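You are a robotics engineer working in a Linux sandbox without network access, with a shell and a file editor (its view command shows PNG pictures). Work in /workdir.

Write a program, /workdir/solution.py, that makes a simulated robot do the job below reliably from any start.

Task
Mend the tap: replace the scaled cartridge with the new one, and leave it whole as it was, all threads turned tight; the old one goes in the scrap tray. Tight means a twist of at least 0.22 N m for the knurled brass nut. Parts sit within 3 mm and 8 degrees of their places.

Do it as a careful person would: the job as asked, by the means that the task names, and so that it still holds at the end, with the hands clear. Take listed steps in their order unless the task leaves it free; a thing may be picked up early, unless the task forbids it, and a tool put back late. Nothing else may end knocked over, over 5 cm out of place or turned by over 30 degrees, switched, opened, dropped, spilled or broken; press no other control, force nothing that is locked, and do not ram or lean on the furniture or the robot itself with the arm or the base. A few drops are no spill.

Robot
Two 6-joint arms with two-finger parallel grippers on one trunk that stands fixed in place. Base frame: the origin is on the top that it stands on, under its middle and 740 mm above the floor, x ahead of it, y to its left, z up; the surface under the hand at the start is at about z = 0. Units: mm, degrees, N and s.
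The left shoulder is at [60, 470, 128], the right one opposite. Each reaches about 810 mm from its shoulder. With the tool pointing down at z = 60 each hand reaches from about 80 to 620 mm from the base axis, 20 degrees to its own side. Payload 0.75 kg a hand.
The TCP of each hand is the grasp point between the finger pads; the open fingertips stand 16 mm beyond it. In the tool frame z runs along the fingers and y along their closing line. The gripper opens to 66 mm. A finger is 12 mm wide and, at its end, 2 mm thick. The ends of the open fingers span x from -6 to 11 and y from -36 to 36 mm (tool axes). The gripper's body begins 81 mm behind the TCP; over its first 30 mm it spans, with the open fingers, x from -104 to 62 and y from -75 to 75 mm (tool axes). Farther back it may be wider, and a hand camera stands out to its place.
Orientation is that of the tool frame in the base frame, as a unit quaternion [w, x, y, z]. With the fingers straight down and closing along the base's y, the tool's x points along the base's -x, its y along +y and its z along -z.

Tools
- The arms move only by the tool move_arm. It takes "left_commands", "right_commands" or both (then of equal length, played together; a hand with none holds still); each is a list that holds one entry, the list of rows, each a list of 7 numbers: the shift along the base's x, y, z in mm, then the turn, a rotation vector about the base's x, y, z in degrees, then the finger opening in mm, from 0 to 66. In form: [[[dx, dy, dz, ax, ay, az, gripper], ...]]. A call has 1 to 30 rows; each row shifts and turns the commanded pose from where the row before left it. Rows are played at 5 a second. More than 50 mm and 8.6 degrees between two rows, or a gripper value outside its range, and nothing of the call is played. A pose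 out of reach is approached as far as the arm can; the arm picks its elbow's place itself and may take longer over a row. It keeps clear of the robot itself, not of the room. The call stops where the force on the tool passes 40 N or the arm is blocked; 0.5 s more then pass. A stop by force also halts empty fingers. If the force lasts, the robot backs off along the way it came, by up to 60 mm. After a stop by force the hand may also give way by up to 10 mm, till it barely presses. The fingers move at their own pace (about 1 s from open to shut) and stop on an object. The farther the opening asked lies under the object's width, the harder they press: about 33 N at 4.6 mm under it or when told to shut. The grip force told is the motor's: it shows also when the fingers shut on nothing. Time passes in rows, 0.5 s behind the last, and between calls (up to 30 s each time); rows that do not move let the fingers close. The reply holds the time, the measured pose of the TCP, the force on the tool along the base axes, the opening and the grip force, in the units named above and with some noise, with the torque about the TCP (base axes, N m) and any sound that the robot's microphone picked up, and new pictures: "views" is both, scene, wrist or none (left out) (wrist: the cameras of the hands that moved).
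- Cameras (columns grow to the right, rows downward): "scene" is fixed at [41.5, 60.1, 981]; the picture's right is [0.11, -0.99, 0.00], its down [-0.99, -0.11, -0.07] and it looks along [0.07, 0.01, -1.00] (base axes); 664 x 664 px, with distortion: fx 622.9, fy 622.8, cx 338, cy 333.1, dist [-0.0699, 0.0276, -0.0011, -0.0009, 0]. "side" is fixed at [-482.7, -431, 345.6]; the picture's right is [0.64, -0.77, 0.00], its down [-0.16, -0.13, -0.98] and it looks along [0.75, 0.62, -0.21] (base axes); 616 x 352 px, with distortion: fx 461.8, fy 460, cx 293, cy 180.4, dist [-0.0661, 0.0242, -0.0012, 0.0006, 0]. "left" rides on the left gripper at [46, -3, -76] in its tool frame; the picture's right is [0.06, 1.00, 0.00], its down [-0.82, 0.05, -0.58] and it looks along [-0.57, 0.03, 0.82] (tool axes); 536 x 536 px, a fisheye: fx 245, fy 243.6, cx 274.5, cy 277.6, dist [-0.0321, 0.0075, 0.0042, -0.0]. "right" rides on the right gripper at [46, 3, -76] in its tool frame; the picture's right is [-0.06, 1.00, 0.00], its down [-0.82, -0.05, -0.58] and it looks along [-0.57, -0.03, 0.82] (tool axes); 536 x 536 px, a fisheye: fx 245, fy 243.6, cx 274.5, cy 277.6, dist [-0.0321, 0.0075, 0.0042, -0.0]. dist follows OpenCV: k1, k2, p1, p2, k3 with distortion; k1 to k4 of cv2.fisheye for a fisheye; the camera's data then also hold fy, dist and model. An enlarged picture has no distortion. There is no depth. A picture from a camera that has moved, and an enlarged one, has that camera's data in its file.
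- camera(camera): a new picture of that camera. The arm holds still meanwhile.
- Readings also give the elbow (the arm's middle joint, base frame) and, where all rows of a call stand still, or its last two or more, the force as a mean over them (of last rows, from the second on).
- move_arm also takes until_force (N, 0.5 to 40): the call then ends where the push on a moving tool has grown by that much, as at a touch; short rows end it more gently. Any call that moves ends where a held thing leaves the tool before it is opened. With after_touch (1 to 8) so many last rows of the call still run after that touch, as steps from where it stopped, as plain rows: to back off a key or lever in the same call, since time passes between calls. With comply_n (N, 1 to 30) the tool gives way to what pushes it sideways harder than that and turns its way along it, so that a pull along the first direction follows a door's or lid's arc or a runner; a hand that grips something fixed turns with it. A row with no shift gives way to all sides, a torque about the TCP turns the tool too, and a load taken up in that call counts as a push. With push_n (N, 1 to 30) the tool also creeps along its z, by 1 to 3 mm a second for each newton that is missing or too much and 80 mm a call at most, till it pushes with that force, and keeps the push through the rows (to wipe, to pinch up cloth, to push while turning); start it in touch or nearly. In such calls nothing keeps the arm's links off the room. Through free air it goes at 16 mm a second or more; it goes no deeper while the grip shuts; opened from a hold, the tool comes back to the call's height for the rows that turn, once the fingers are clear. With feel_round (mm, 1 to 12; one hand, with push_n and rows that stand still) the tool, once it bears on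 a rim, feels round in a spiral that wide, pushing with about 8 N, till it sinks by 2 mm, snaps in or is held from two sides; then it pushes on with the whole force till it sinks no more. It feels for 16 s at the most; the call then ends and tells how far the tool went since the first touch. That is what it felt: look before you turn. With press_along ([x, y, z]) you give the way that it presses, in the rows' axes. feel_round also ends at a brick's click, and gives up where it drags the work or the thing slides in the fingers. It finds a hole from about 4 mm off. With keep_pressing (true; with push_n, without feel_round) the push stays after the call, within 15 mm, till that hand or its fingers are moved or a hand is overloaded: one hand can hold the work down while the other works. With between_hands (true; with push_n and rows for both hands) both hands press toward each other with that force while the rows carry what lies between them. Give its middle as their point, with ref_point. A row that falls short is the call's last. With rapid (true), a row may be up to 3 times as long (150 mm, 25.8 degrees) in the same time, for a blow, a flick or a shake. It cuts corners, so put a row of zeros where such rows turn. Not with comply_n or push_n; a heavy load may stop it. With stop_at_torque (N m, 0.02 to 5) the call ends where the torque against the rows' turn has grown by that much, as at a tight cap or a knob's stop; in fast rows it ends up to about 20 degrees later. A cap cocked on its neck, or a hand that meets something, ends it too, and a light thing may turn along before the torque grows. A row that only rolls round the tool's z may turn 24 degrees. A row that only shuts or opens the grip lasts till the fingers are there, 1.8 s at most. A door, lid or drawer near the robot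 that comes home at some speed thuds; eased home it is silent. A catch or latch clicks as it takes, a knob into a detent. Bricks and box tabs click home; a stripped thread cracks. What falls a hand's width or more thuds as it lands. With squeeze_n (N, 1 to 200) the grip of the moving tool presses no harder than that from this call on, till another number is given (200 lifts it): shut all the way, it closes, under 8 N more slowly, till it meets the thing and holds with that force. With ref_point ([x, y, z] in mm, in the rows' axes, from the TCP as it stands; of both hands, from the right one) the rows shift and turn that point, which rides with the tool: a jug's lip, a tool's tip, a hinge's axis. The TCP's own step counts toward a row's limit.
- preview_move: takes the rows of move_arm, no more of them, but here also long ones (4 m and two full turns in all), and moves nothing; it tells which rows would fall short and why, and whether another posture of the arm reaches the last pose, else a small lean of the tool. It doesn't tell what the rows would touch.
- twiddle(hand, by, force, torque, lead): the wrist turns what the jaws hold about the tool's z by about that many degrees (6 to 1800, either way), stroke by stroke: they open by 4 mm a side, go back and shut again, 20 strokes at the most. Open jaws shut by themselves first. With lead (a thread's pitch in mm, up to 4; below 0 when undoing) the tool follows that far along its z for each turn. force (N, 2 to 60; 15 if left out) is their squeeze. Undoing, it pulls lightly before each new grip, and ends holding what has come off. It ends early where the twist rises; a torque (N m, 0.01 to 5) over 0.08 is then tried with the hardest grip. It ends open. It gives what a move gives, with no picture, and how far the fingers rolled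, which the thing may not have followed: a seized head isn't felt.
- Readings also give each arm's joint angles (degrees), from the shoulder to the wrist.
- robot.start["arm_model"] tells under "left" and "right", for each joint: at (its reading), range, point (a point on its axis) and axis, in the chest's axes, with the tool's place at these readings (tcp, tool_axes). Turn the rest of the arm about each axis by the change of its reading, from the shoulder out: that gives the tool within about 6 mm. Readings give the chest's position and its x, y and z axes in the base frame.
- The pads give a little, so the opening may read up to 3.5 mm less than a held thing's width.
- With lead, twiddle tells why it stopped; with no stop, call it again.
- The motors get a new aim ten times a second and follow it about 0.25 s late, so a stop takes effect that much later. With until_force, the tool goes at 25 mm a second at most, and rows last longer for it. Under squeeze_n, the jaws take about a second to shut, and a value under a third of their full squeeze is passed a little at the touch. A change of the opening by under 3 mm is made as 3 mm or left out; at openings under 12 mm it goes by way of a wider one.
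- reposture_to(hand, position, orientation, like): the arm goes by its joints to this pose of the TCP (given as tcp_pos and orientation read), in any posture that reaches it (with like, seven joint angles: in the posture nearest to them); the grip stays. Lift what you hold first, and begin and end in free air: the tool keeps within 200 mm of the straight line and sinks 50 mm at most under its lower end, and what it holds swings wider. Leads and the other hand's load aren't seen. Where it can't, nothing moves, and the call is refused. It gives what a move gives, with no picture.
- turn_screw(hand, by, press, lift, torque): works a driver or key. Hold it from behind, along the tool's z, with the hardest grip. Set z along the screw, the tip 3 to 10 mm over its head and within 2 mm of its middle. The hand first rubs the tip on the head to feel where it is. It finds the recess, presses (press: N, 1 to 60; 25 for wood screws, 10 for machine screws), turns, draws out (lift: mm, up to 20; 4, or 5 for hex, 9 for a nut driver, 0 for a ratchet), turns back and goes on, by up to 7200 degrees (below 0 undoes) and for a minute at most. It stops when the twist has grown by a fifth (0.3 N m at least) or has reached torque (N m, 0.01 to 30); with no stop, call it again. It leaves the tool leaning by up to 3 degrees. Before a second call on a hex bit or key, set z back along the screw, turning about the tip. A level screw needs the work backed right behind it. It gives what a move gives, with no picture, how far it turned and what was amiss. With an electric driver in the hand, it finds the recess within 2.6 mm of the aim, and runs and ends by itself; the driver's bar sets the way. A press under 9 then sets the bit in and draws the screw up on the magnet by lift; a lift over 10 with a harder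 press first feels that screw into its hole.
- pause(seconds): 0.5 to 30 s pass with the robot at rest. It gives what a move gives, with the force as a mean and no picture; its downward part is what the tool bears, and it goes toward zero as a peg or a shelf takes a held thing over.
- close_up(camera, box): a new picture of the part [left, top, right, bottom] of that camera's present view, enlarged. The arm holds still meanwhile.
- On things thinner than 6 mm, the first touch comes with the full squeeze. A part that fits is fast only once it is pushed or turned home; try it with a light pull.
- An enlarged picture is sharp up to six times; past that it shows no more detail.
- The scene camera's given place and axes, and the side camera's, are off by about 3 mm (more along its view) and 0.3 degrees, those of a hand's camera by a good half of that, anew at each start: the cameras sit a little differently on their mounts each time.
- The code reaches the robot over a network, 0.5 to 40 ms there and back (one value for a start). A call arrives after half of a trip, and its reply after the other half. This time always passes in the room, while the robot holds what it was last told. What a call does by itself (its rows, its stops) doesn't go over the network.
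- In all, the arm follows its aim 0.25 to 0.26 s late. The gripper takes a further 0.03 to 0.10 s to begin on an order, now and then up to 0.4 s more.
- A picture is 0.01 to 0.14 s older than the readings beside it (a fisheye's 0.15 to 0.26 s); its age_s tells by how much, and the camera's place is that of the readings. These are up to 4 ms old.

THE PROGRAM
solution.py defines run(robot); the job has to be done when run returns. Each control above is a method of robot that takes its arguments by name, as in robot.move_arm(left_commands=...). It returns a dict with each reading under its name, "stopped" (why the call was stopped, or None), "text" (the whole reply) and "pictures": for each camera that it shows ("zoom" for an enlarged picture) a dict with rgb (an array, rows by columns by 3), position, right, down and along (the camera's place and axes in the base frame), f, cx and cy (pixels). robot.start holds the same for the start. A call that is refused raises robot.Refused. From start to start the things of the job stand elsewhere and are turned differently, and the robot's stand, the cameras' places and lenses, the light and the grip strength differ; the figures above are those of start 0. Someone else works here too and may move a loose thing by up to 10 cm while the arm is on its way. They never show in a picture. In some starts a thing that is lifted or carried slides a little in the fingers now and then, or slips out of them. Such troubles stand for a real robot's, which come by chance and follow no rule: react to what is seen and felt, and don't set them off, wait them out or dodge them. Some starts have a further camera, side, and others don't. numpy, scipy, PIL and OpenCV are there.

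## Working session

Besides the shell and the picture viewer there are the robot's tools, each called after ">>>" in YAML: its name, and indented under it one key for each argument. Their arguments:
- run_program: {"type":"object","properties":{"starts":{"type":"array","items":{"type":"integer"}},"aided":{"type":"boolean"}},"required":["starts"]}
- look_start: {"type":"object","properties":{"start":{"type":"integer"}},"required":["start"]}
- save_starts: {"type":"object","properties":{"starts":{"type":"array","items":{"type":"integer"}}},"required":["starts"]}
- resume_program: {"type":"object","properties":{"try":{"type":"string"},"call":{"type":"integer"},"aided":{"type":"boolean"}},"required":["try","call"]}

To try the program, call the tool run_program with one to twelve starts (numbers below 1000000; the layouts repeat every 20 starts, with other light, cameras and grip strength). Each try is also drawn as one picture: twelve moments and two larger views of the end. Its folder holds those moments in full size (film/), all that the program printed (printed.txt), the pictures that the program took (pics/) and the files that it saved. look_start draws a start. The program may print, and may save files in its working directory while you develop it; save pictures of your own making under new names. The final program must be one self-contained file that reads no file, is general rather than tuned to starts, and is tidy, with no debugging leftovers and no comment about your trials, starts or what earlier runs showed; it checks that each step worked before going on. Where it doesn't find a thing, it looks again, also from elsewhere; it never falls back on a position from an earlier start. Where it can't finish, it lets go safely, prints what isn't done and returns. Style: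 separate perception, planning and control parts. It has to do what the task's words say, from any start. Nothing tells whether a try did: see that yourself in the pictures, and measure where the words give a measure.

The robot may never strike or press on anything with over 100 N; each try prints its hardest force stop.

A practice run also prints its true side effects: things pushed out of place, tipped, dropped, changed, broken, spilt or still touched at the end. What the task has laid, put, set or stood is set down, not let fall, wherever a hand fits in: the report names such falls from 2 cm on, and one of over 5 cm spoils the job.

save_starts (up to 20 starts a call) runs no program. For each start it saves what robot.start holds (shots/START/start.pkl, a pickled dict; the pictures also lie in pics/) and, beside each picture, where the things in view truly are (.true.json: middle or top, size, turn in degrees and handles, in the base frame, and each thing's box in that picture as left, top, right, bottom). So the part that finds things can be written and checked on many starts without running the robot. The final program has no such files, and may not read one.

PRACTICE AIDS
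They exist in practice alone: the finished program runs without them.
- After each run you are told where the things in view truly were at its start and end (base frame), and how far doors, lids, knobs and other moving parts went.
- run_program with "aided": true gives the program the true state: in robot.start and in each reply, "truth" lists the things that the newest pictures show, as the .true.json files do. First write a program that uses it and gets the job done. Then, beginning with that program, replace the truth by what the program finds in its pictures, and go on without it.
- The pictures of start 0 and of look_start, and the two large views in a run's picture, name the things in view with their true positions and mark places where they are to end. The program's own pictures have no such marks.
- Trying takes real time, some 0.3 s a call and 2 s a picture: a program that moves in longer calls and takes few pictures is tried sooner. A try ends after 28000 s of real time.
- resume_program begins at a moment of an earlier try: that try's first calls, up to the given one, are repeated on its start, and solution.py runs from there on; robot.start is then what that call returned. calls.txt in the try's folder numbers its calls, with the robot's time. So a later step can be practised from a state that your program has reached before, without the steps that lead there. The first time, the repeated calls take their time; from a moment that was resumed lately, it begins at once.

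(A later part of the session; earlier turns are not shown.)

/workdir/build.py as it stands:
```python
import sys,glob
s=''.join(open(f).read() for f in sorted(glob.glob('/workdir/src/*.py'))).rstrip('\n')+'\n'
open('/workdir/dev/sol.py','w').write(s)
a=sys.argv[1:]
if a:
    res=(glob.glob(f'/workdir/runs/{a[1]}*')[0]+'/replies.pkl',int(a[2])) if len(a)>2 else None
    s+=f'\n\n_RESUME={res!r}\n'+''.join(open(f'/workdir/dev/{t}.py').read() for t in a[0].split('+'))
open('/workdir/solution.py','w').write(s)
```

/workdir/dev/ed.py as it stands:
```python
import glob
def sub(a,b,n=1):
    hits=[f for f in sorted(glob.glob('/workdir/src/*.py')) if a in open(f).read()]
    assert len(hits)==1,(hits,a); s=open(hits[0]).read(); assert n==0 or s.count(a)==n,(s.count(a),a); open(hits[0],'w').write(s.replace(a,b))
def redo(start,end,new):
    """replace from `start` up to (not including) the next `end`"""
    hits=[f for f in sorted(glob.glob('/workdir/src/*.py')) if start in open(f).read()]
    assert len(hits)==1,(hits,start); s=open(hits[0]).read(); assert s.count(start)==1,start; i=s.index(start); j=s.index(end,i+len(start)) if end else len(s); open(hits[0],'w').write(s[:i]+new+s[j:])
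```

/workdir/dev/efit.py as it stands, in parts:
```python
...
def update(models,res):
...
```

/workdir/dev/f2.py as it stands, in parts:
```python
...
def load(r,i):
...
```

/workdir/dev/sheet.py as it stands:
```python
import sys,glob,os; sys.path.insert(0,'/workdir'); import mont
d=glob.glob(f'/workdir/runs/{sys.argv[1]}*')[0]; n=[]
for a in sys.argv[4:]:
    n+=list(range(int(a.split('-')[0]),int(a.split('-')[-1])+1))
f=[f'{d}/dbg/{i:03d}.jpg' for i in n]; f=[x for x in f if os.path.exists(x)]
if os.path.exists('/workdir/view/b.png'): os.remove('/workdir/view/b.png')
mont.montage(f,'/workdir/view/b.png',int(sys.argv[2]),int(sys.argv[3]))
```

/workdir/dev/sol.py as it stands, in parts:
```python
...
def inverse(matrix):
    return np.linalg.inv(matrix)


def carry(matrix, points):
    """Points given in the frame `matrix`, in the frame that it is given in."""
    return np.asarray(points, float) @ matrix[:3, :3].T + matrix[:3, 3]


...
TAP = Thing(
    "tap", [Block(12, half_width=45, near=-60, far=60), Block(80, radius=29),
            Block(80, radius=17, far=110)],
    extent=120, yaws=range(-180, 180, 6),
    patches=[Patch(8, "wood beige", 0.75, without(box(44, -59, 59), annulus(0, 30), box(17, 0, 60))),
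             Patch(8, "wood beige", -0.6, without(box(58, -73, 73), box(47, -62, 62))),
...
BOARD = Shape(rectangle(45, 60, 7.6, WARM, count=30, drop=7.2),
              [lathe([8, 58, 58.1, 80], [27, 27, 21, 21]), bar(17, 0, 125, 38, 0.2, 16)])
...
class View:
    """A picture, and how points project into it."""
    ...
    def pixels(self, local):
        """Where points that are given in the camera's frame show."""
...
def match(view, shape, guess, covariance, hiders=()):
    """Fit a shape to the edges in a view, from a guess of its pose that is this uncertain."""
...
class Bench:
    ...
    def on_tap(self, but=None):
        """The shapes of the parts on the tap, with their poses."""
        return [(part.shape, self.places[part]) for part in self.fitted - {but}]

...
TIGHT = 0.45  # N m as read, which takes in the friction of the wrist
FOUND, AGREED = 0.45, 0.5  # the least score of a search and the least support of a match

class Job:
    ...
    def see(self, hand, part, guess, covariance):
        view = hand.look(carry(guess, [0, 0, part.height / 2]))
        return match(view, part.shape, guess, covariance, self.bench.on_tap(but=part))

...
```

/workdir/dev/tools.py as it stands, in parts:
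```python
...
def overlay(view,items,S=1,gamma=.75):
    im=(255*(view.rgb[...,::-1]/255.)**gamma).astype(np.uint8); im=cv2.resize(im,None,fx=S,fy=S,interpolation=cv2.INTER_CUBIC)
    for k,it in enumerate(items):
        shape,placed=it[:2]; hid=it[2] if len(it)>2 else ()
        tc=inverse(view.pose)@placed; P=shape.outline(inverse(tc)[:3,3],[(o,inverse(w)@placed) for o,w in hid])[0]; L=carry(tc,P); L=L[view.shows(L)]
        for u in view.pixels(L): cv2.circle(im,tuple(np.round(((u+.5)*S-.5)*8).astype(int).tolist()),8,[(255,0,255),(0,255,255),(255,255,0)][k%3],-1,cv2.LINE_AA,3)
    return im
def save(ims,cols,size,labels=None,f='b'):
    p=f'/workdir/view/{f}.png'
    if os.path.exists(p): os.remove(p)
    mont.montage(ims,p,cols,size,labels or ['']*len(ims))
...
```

View /workdir/view/b.png

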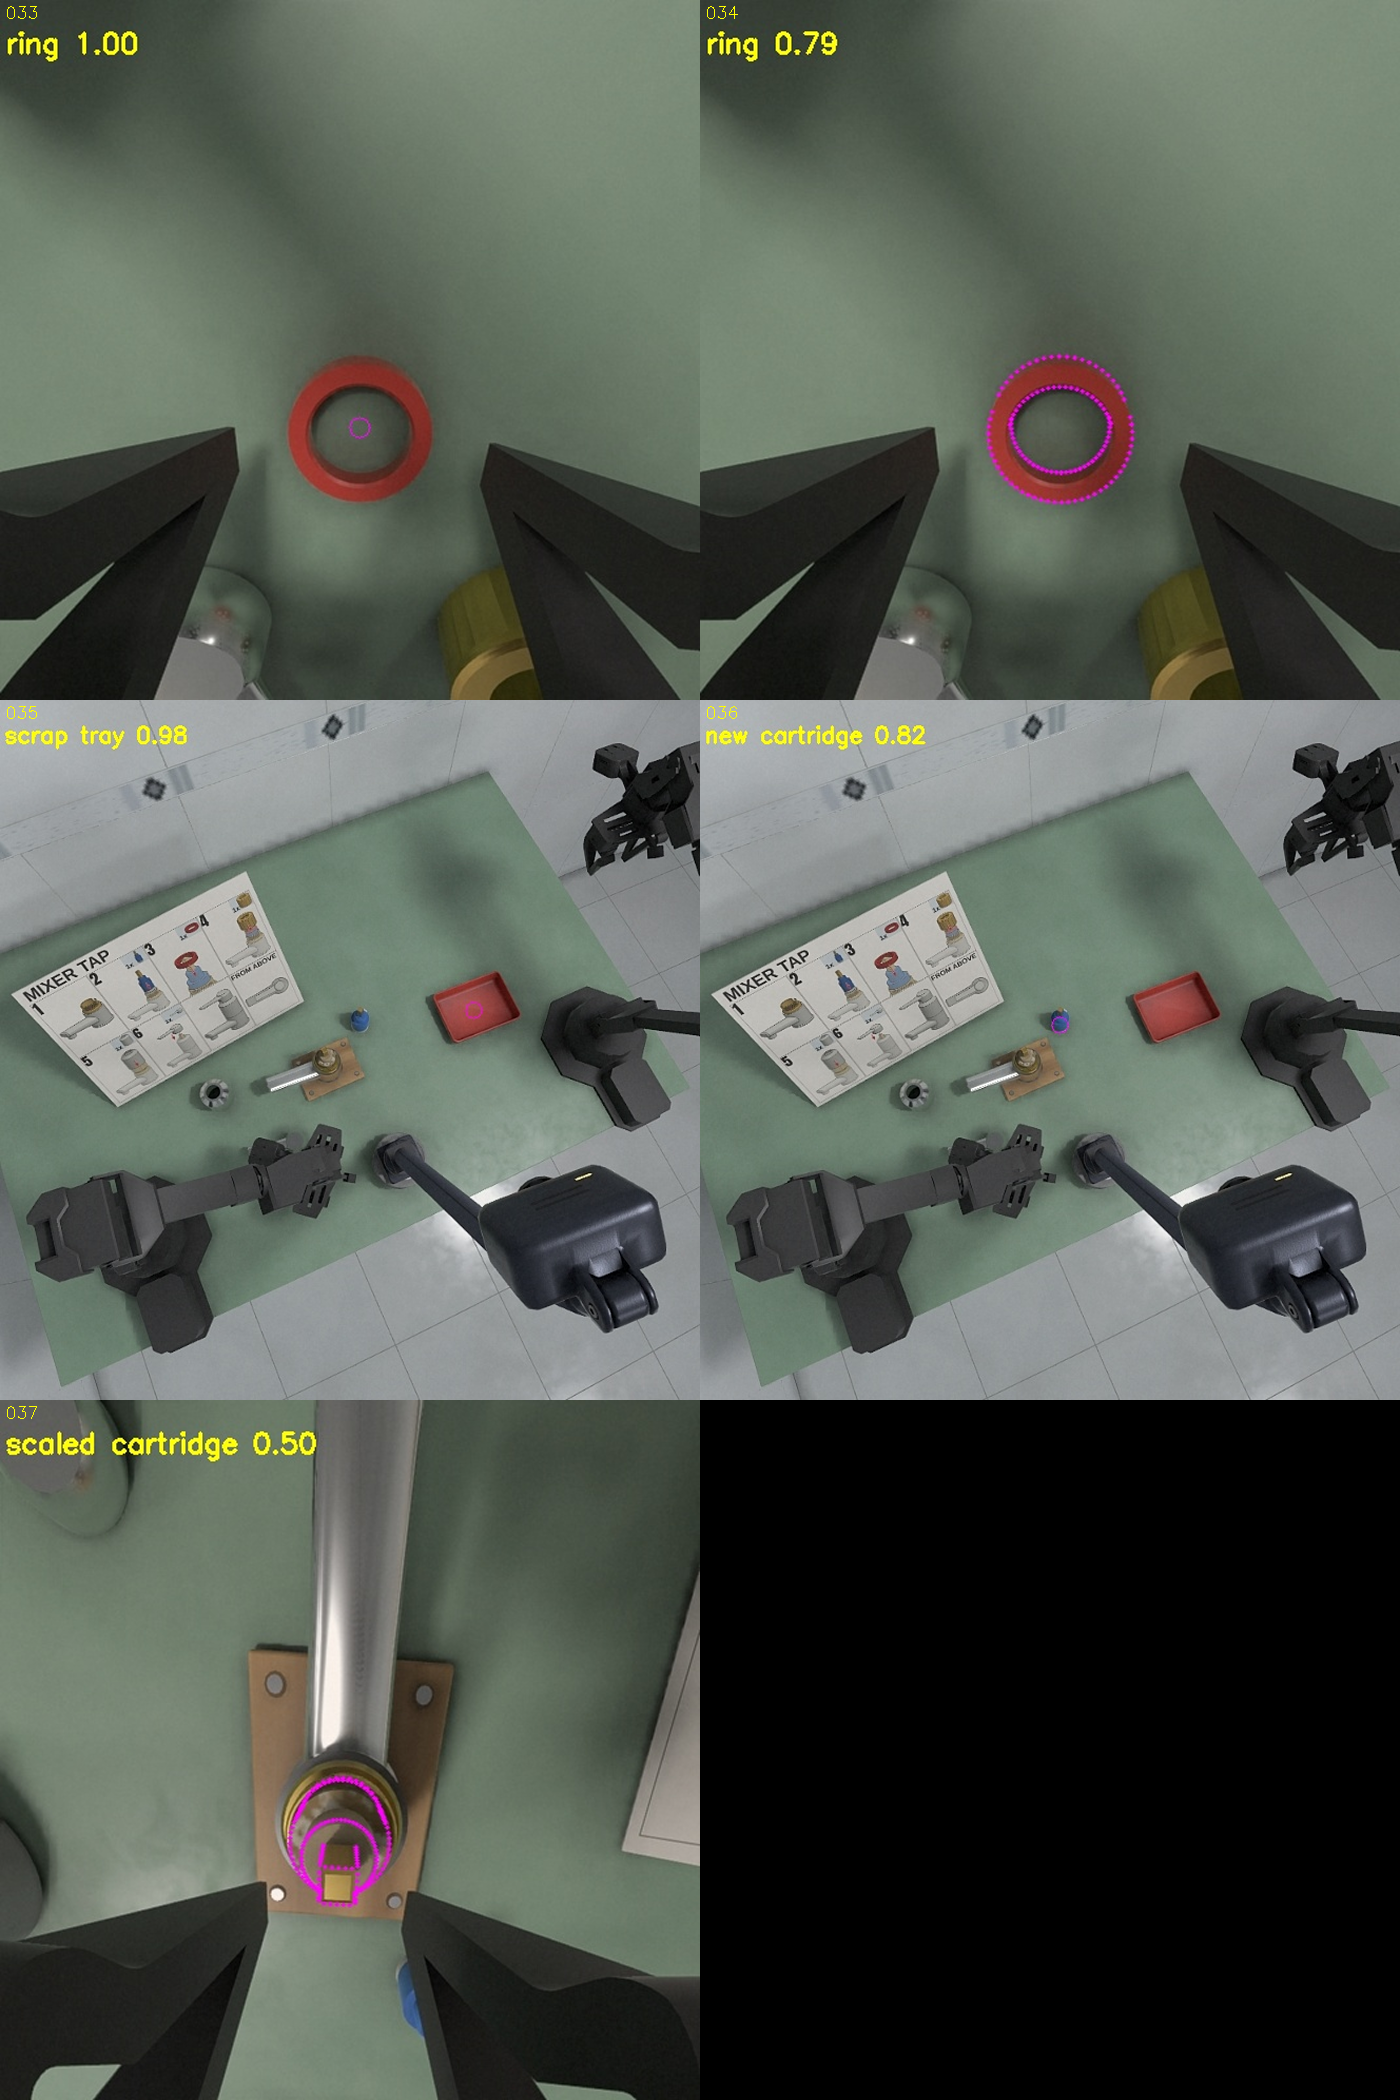

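```bash
cd /workdir/dev; python - <<'E'
from ed import *
sub("FOUND, AGREED = 0.45, 0.5","FOUND, AGREED = 0.45, 0.3")
sub("        return match(view, part.shape, guess, covariance, self.bench.on_tap(but=part))",
"        hiders = [(BOARD, self.bench.places[TAP]), *self.bench.on_tap(but=part)]\n        return match(view, part.shape, guess, covariance, hiders)")
E
cd ..; tail -3 runs/028_start4/calls.txt; python build.py dbg 028 130
```

```text
129 192.7 s camera
130 199.3 s move_arm
131 199.3 s close_up
```

>>> resume_program:
  try: "028_start4"
  call: 130
  aided: true

```text
start 4: the program ran to its end; ended at 405 s after 131 calls; force stops 0; side effects: none; picture: runs/029_start4/film.png
truly, at the start (base frame, mm): cartridge middle [280.0, -47.0, 43.0], turned -145.0 degrees; chrome dome cover middle [221.0, 50.0, 87.0], turned -180.0 degrees; chrome tap lever middle [221.0, 82.0, 135.0], turned -180.0 degrees; scrap tray top [211.0, -273.0, 4.0], turned -92.0 degrees; tap leaflet middle [439.0, 258.0, 133.0], turned -83.0 degrees; scrap tray middle [211.0, -273.0, 15.0], turned -92.0 degrees
truly, at the end (base frame, mm): cartridge middle [221.0, 49.0, 91.0], turned 178.0 degrees; red clamp ring middle [221.0, 50.0, 94.0], turned -70.0 degrees; knurled brass nut middle [33.0, 225.0, 16.0], turned -32.0 degrees; chrome dome cover middle [253.0, 265.0, 29.0], turned -161.0 degrees; chrome tap lever middle [117.0, 194.0, 18.0], turned 170.0 degrees; scaled cartridge middle [208.0, -272.0, 47.0], turned 141.0 degrees; scrap tray top [211.0, -273.0, 4.0], turned -92.0 degrees; tap leaflet middle [439.0, 258.0, 133.0], turned -83.0 degrees; scrap tray middle [211.0, -273.0, 15.0], turned -92.0 degrees
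  sits [ 0.1 -0.5 -1.1  0.1  0.2 -0.2] 0.5025291042544169
  sits [-0.3  0.1 -1.2 -0.   0.1  0. ] 0.8434532061963154
  the nut is not where it was
Stopped: stop. Not done: fit the nut; fit the dome cover; fit the lever; move the hands clear.
```

```bash
cd /workdir; sed -n '/^put the scaled/,$p' runs/029_start4/log.txt | cut -c1-180
```

```text
put the scaled cartridge into the scrap tray
   #35 t192 search scrap tray (radial,130) s0.98 [ 216.7 -267.7    0. ] y88.0 t0.0 true [211.0, -273.0] z0.0 y-92.0 t0
   #36 t192 search new cartridge (radial,130) s0.82 [283.6 -42.    0. ] y-0.0 t0.0 true [280.0, -47.0] z0.0 y-145.0 t0
   #37 t199 match scaled cartridge s0.50 [225.7  48.7  47.9] y-2.2 t0.3 d[-0.8  0.3 -0.1  0.   0.3 -1.7] true [221.0, 49.0] z48.0 y-179.0 t0
    c132 settle x1 [225.2  47.3 166.6] y-92 o31.9 M0.03 miss [ 0.4  1.3  1.4  0.1 -0.1 -0.1]
    c134 settle x1 [225.   48.3 129.4] y-92 o31.9 M0.05 miss [ 0.7  0.4 -0.4  0.3  0.   0.2]
    c135 set_fingers[0.0] x1 [224.9  48.5 129.1] y-92 o8.1 M0.06
   #38 t215 search scrap tray (radial,130) s0.98 [ 216.7 -267.7    0. ] y88.0 t0.0 true [211.0, -273.0] z0.0 y-92.0 t0
   #39 t215 search new cartridge (radial,130) s0.78 [279.4 -39.2   0. ] y-0.0 t0.0 true [280.0, -47.0] z0.0 y-145.0 t0
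   #40 t218 match scaled cartridge s0.61 [117.2 -58.9  23.8] y-19.8 t0.5 d[-0.4  0.6  2.8  1.1  0.   0.2] true [113.0, -59.0] z20.0 y160.0 t1
    c142 touch_down x2 [121.  -59.7  81.7] y-110 o7.9 M0.00 under [120.  -61.    3.5]
    c144 set_fingers[28.0] x1 [121.  -56.9  79.9] y-110 o28.1 M0.04 under [119.9 -56.8   1.7]
   #41 t227 search scaled cartridge (None,25) s0.79 [121.4 -59.6   0. ] y-0.0 t0.0 true [117.0, -59.0] z0.0 y160.0 t0
   #42 t227 match scaled cartridge s0.63 [121.2 -58.3  -0.1] y-22.4 t0.2 d[-0.6  1.1 -0.1  0.2  0.1 -2.7] true [117.0, -59.0] z0.0 y160.0 t0
   #43 t241 match FINGERS s0.90 [ 0.2 -0.6 -0.7] y-0.2 t0.2 d[ 0.2 -0.6 -0.7  0.2 -0.  -0.2]
   #44 t241 search tap (fisheye,80) s0.90 [226.5  40.4   0. ] y-0.0 t0.0
   #45 t241 match BOARD s0.93 [227.2  47.2  -1.8] y-1.0 t2.7 d[ 0.7  6.8 -1.8 -2.4 -1.3 -1. ]
   #46 t241 match tap s0.72 [227.5  47.4  -3.3] y-0.8 t1.5 d[ 0.3  0.3 -1.5  1.1  0.6  0.2]
   cal [-1.1 -1.4  1.8  1.  -1.3 -1.3] [ 0.4 -0.3  0.7] [-0. -0.  0.] [226.5  48.4   0. ] y-0.4 t0.0 res [ 0.  -0.1 -0. ] 0.1
   #47 t243 match tap s0.72 [226.1  47.7  -1.9] y-0.5 t0.4 d[-0.4 -0.7 -1.9 -0.4 -0.1 -0.1]
   cal [-1.2 -1.2  1.2  1.1 -0.8 -1.4] [ 0.4 -0.3  0.7] [-0.1 -0.2  0. ] [226.5  48.4   0. ] y-0.4 t0.0 res [ 0.1 -0.6  0.6] 1.2
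   #48 t246 search scaled cartridge (None,25) s0.86 [122.6 -59.7   0. ] y-0.0 t0.0 true [117.0, -59.0] z0.0 y160.0 t0
   #49 t246 match scaled cartridge s0.51 [122.8 -57.6  -0.2] y-21.2 t0.7 d[-0.6  2.  -0.2  0.6  0.4  1.2] true [117.0, -59.0] z0.0 y160.0 t0
    c158 settle x2 [124.3 -56.  119.5] y69 o32.0 M-0.10 miss [-1.5 -1.6  0.3 -0.3 -0.1  0.2]
    c160 settle x1 [122.6 -57.7  80.7] y69 o32.0 M-0.04 miss [ 0.2  0.1  0.  -0.6  0.3 -0.2]
    c161 set_fingers[0.0] x1 [122.4 -58.1  80.3] y69 o8.1 M-0.06
   #50 t256 search scrap tray (fisheye,130) s0.73 [ 213. -275.    0.] y88.0 t0.0 true [211.0, -273.0] z0.0 y-92.0 t0
   #51 t256 match scaled cartridge s0.58 [ 218.2 -267.2   59.4] y-39.7 t1.7 d[ 0.3 -1.3  2.4  0.7 -0.2  0.1] true [216.0, -266.0] z59.0 y141.0 t0
    c168 touch_down x2 [ 213.3 -271.9   82.9] y50 o7.9 M-0.01 under [ 211.3 -273.1    4.3]
    c170 set_fingers[28.0] x1 [ 212.  -272.9   83. ] y50 o28.1 M0.03 under [ 209.7 -274.8    4.5]
fit the new cartridge
   #52 t268 search new cartridge (None,25) s0.84 [285. -49.   0.] y-0.0 t0.0 true [280.0, -47.0] z0.0 y-145.0 t0
   #53 t268 match new cartridge s0.56 [285.5 -48.9   1.6] y-0.0 t0.4 d[ 0.5  0.1  1.6  0.2 -0.4 -0. ] true [280.0, -47.0] z0.0 y-145.0 t0
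   lug 33 clear 0.66 true [280.0, -47.0] z0.0 y-145.0 t0
   #54 t270 search new cartridge (None,25) s0.84 [284.1 -50.3   0. ] y-0.0 t0.0 true [280.0, -47.0] z0.0 y-145.0 t0
   #55 t270 match new cartridge s0.58 [285.8 -49.7  -1.2] y31.8 t0.2 d[ 1.8 -0.4 -1.2  0.2 -0.  -1.1] true [280.0, -47.0] z0.0 y-145.0 t0
    c177 settle x2 [285.7 -50.7 119.6] y31 o32.0 M-0.00 miss [ 0.1  1.1 -0.8 -0.1 -0.1  0.4]
    c185 settle x7 [284.7 -50.   80.1] y32 o32.0 M0.06 miss [ 1.1  0.4 -0.4  0.5 -0.4 -0.1]
    c186 set_fingers[0.0] x1 [284.7 -49.8  80.6] y32 o8.1 M0.05
   #56 t283 search scrap tray (radial,130) s0.59 [ 216.7 -249.3    0. ] y88.0 t0.0 true [211.0, -273.0] z0.0 y-92.0 t0
   #57 t286 match new cartridge s0.74 [122.2 -55.3  30.5] y50.3 t0.8 d[0.9 0.3 3.5 0.4 0.5 0.3] true [118.0, -56.0] z29.0 y-128.0 t1
    c193 touch_down x2 [118.3 -61.   79.2] y50 o7.9 M-0.00 under [119.7 -59.1   1.7]
    c195 set_fingers[28.0] x1 [118.9 -62.4  79.2] y50 o28.1 M-0.08 under [120.5 -61.2   1.7]
   #58 t295 search new cartridge (None,25) s0.84 [119.7 -61.9   0. ] y-0.0 t0.0 true [115.0, -61.0] z0.0 y-129.0 t0
   #59 t295 match new cartridge s0.60 [120.2 -60.8  -1.6] y48.8 t0.3 d[ 1.1  0.2 -1.6  0.2 -0.1 -1.4] true [115.0, -61.0] z0.0 y-129.0 t0
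   #60 t309 search new cartridge (None,25) s0.80 [118.8 -60.8   0. ] y-0.0 t0.0 true [115.0, -61.0] z0.0 y-129.0 t0
   #61 t309 match new cartridge s0.63 [119.3 -61.9  -0.2] y47.9 t0.5 d[-0.4 -1.1 -0.2 -0.4 -0.4 -1. ] true [115.0, -61.0] z0.0 y-129.0 t0
   lug -78 clear 0.26 true [115.0, -61.0] z0.0 y-129.0 t0
   #62 t314 search new cartridge (None,25) s0.85 [117.9 -60.5   0. ] y-0.0 t0.0 true [115.0, -61.0] z0.0 y-129.0 t0
   #63 t314 match new cartridge s0.58 [118.7 -60.1  -2. ] y49.1 t0.1 d[ 0.8 -0.4 -2.  -0.1  0.1  1.2] true [115.0, -61.0] z0.0 y-129.0 t0
   lug 34 clear 0.25 true [115.0, -61.0] z0.0 y-129.0 t0
   #64 t320 search new cartridge (None,25) s0.82 [117.3 -61.5   0. ] y-0.0 t0.0 true [115.0, -61.0] z0.0 y-129.0 t0
   #65 t320 match new cartridge s0.59 [117.3 -61.3  -0.8] y53.3 t0.3 d[ 0.1  0.1 -0.8  0.1 -0.2  4.2] true [115.0, -61.0] z0.0 y-129.0 t0
   lug 44 clear 0.36 true [115.0, -61.0] z0.0 y-129.0 t0
   #66 t325 search new cartridge (None,25) s0.83 [117.3 -59.9   0. ] y-0.0 t0.0 true [115.0, -61.0] z0.0 y-129.0 t0
   #67 t325 match new cartridge s0.58 [119.2 -60.9  -1.2] y51.0 t0.2 d[ 0.3 -2.1 -1.2 -0.1  0.1 -2.3] true [115.0, -61.0] z0.0 y-129.0 t0
   lug -81 clear 0.23 true [115.0, -61.0] z0.0 y-129.0 t0
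   #68 t329 search new cartridge (None,25) s0.81 [119.2 -59.5   0. ] y-0.0 t0.0 true [115.0, -61.0] z0.0 y-129.0 t0
   #69 t329 match new cartridge s0.61 [117.6 -60.2  -4.1] y50.5 t0.5 d[-1.5  0.8 -4.1  0.2 -0.5 -0.5] true [115.0, -61.0] z0.0 y-129.0 t0
   lug 48 clear 0.58 true [115.0, -61.0] z0.0 y-129.0 t0
   #70 t332 search new cartridge (None,25) s0.81 [117.6 -60.2   0. ] y-0.0 t0.0 true [115.0, -61.0] z0.0 y-129.0 t0
   #71 t332 match new cartridge s0.61 [119.1 -61.3  -1.6] y50.9 t0.3 d[ 0.2 -1.8 -1.6 -0.1  0.2  3.4] true [115.0, -61.0] z0.0 y-129.0 t0
    c212 settle x1 [118.1 -61.7 114.3] y-39 o32.0 M-0.08 miss [ 1.   0.4  4.1 -0.1 -0.2 -0.3]
    c218 settle x5 [118.5 -60.6  80.2] y-39 o32.0 M0.03 miss [ 0.6 -0.7 -0.7  0.2 -0.1  0.1]
    c219 set_fingers[0.0] x1 [118.3 -58.9  80.9] y-39 o7.9 M0.04
   #72 t345 match new cartridge s0.75 [225.   42.7  96.4] y-0.5 t2.4 d[-1.1 -0.9  2.3  1.1  0.5  0. ] true [221.0, 43.0] z95.0 y180.0 t2
   #73 t345 match tap s0.85 [226.4  48.6   0.5] y-0.5 t0.2 d[-0.1  0.3  0.5  0.  -0.2 -0.1]
   cal [ 0.9  0.2  0.1 -1.5 -2.3 -1.1] [ 1.3  2.2 -0.3] [-0.5 -0.  -0.1] [226.5  48.4   0. ] y-0.4 t0.0 res [ 0.3 -0.1 -0.4] 1.1
    c223 settle x1 [226.7  51.6 170. ] y-90 o7.9 M-0.06 miss [ 0.3 -0.9 -1.3 -0.3 -0.2  0. ]
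    c224 settle x0 [226.5  51.5 164.1] y-90 o7.9 M-0.04 miss [ 0.5 -0.8 -1.5  0.2  0.1  0.1]
    c228 touch_down x4 [224.9  52.  128. ] y-91 o7.9 M-0.01 under [225.   48.2  49.4]
    c230 set_fingers[28.0] x1 [224.8  52.  127.7] y-91 o28.1 M-0.06 under [224.9  48.2  49.1]
   #74 t359 match new cartridge s0.50 [226.6  47.8  46.9] y-0.6 t0.2 d[ 0.1 -0.5 -1.1  0.1  0.2 -0.2] true [221.0, 48.0] z48.0 y180.0 t0
  sits [ 0.1 -0.5 -1.1  0.1  0.2 -0.2] 0.5025291042544169
fit the ring
   #75 t363 search ring (None,25) s1.00 [ 38.9 139.2   0. ] y-0.0 t0.0 true [33.0, 140.0] z0.0 y-59.0 t0
   #76 t363 match ring s0.74 [ 38.8 138.7   0.2] y119.9 t0.4 d[-0.4  0.4  0.2  0.   0.4  0. ] true [33.0, 140.0] z0.0 y-59.0 t0
    c235 settle x1 [ 37.2 139.3  42.2] y-60 o58.0 M0.05 miss [ 1.6 -0.7 -0.1  0.1 -0.2 -0.4]
    c237 settle x1 [ 39.2 139.6  20.9] y-60 o58.0 M0.00 miss [-0.3 -0.9 -0.8 -0.3  0.4  0.1]
    c238 set_fingers[0.0] x1 [ 39.2 139.6  20.8] y-60 o32.9 M-0.04
   #77 t372 match ring s0.71 [226.6  46.  142.1] y110.3 t2.9 d[-0.5  0.3 -0.6  0.5  3.3  0. ] true [221.0, 48.0] z142.0 y-69.0 t1
   #78 t372 match tap s0.90 [226.3  48.4   0.3] y-0.4 t0.1 d[-0.2  0.1  0.3  0.   0.  -0. ]
   cal [ 0.9  0.2  0.1 -1.5 -2.3 -1.1] [ 1.3  2.2 -0.3] [-0.5 -0.  -0.1] [226.5  48.4   0. ] y-0.4 t0.0 res [ 0.   0.  -0.3] 1.1
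    c242 settle x1 [226.9  47.7 164.2] y-69 o32.9 M-0.08 miss [ 0.   0.2  0.4 -0.2 -0.5 -0.3]
    c246 settle x3 [226.7  47.3 132.7] y-70 o32.9 M-0.04 miss [ 0.2  0.5 -0.1 -0.5 -0.2  0.2]
    c248 touch_down x2 [227.1  44.5 126.9] y-70 o32.9 M-0.03 under [226.8  44.9 106.3]
    c249 stir x1 [225.2  47.4 117.8] y-70 o32.9 M-0.01 under [224.8  48.2  97.2]
    c251 touch_down x2 [225.5  46.2 110.3] y-70 o32.9 M-0.00 under [225.2  46.7  89.7]
    c253 set_fingers[53.7] x1 [225.2  46.6 110.3] y-70 o53.8 M-0.03 under [224.9  47.2  89.7]
   #79 t396 match ring s0.84 [226.2  48.5  88.8] y-0.4 t0.1 d[-0.3  0.1 -1.2 -0.   0.1  0. ] true [221.0, 50.0] z90.0 y-70.0 t0
  sits [-0.3  0.1 -1.2 -0.   0.1  0. ] 0.8434532061963154
fit the nut
   #80 t400 search nut (None,25) s0.43 [ 41.3 225.5   0. ] y-0.0 t0.0 true [33.0, 225.0] z0.0 y-32.0 t0
   #81 t400 search nut (fisheye,160) s0.32 [ 41.3 226.9   0. ] y-0.0 t0.0 true [33.0, 225.0] z0.0 y-32.0 t0
   #82 t400 search nut (radial,420) s0.04 [573.4  91.    0. ] y-0.0 t0.0 true [33.0, 225.0] z0.0 y-32.0 t0
   #83 t405 search nut (fisheye,420) s0.88 [ 41.4 224.    0. ] y-0.0 t0.0 true [33.0, 225.0] z0.0 y-32.0 t0
  the nut is not where it was
Stopped: stop. Not done: fit the nut; fit the dome cover; fit the lever; move the hands clear.
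```

```bash
cd /workdir; python dev/sheet.py 029 4 480 40 42 51 53 57 61 63 65 67 69 72 74 77 80 81 83
```

```text
(no output)
```

View /workdir/view/b.png

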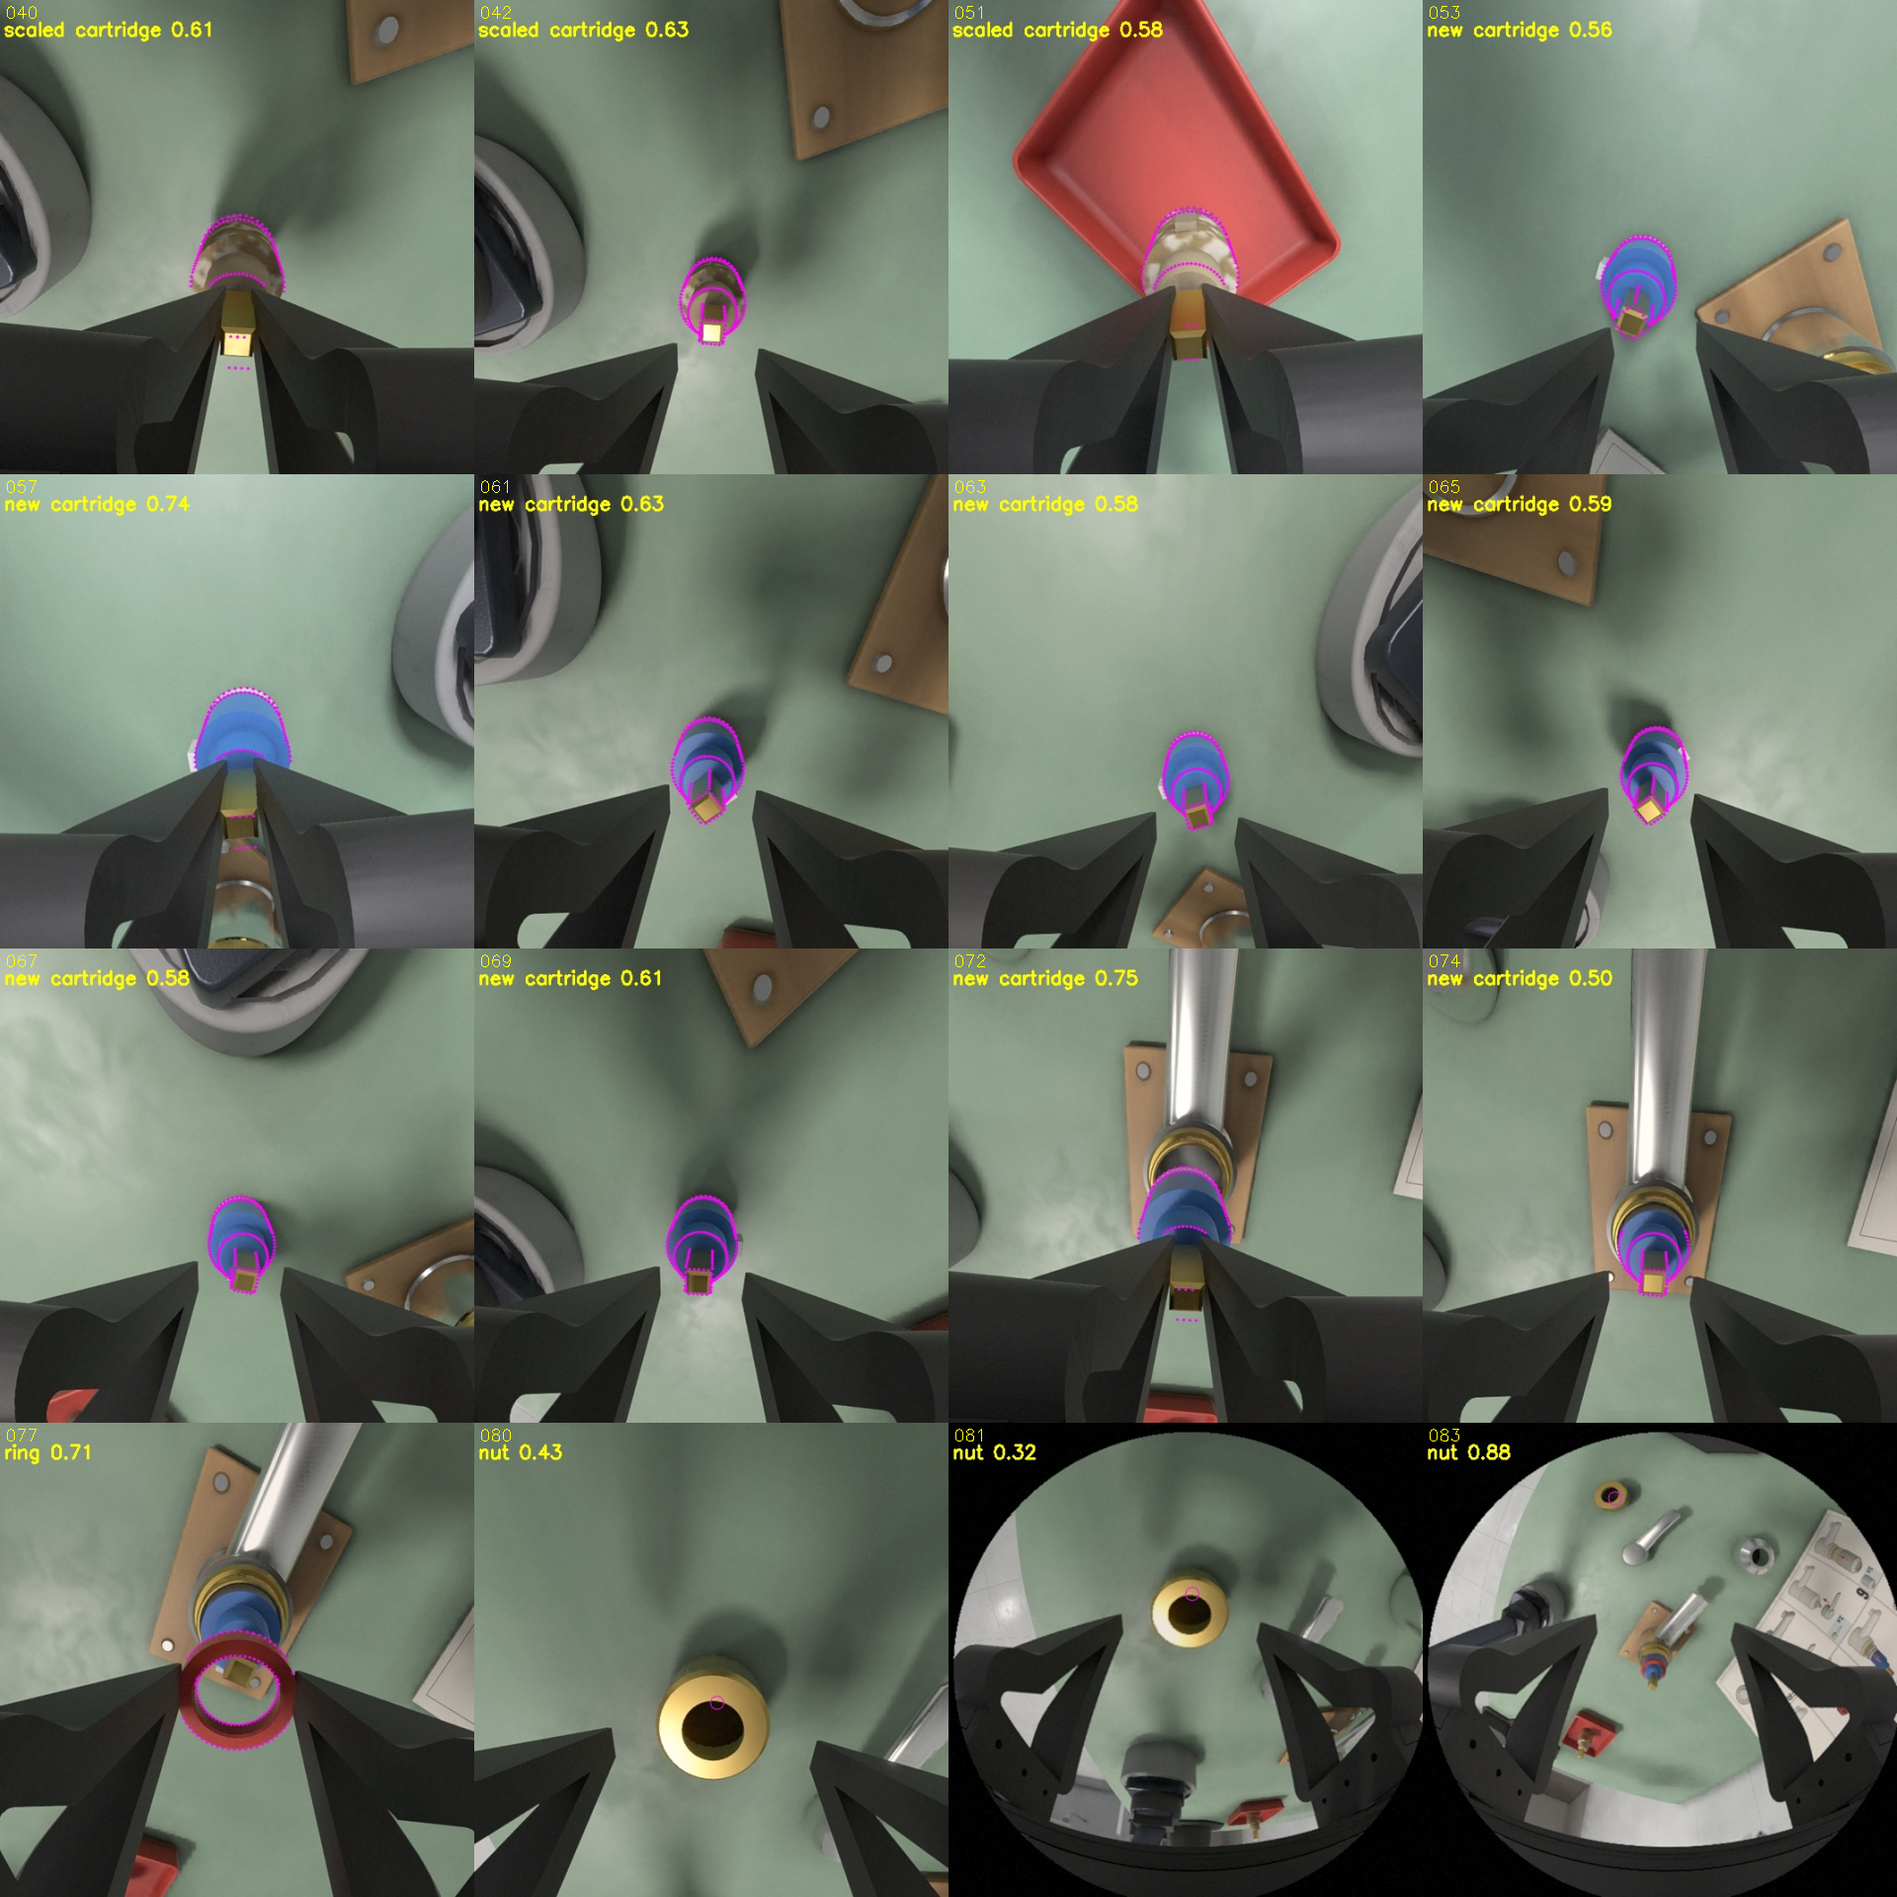

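```bash
cd /workdir/dev; cat >> tools.py <<'E'
def logs(run):
    out={}
    for e in pickle.load(open(glob.glob(f'/workdir/runs/{run}*')[0]+'/log.pkl','rb')): out[e['n']]=e
    return out
def view_of(e):
    v=View.__new__(View); v.__dict__.update(e['view']); v.rgb=cv2.imdecode(e['view']['rgb'],1); return v
def crop(im,v,P,half,S=1):
    u=(v.pixels(carry(inverse(v.pose),P))*S).astype(int); h=int(half*S); im=cv2.copyMakeBorder(im,h,h,h,h,0); return im[u[1]:u[1]+2*h,u[0]:u[0]+2*h]
SHAPES={p.name:p.shape for p in vars(sol).values() if isinstance(p,Part)}; SHAPES['BOARD']=BOARD
PARTS={p.name:p for p in vars(sol).values() if isinstance(p,Thing)}
def hiders_of(e): return [(SHAPES[n],p) for n,p in e['hiders']]
def truth_of(e,name=None):
    name=name or e['name']; key={'new cartridge':'cartridge','scaled cartridge':'scaled','dome cover':'dome'}.get(name,name)
    for t in e['truth'] or []:
        if 'centre' in t and (t['name']==key if key=='cartridge' else key in t['name']): return t
E
python - <<'E'
from tools import *
L=logs('029'); ims=[]
for n in (53,57,61,63,65,69,72,74,37,40,42,51):
    v=view_of(L[n]); print(v.rgb.shape); ims.append(crop(overlay(v,[],3),v,carry(L[n]['pose'],[0,0,50]),85,3))
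save(ims,4,480)
E
```

```text
(536, 536, 3)
(536, 536, 3)
(536, 536, 3)
(536, 536, 3)
(536, 536, 3)
(536, 536, 3)
(536, 536, 3)
(536, 536, 3)
(536, 536, 3)
(536, 536, 3)
(536, 536, 3)
(536, 536, 3)
```

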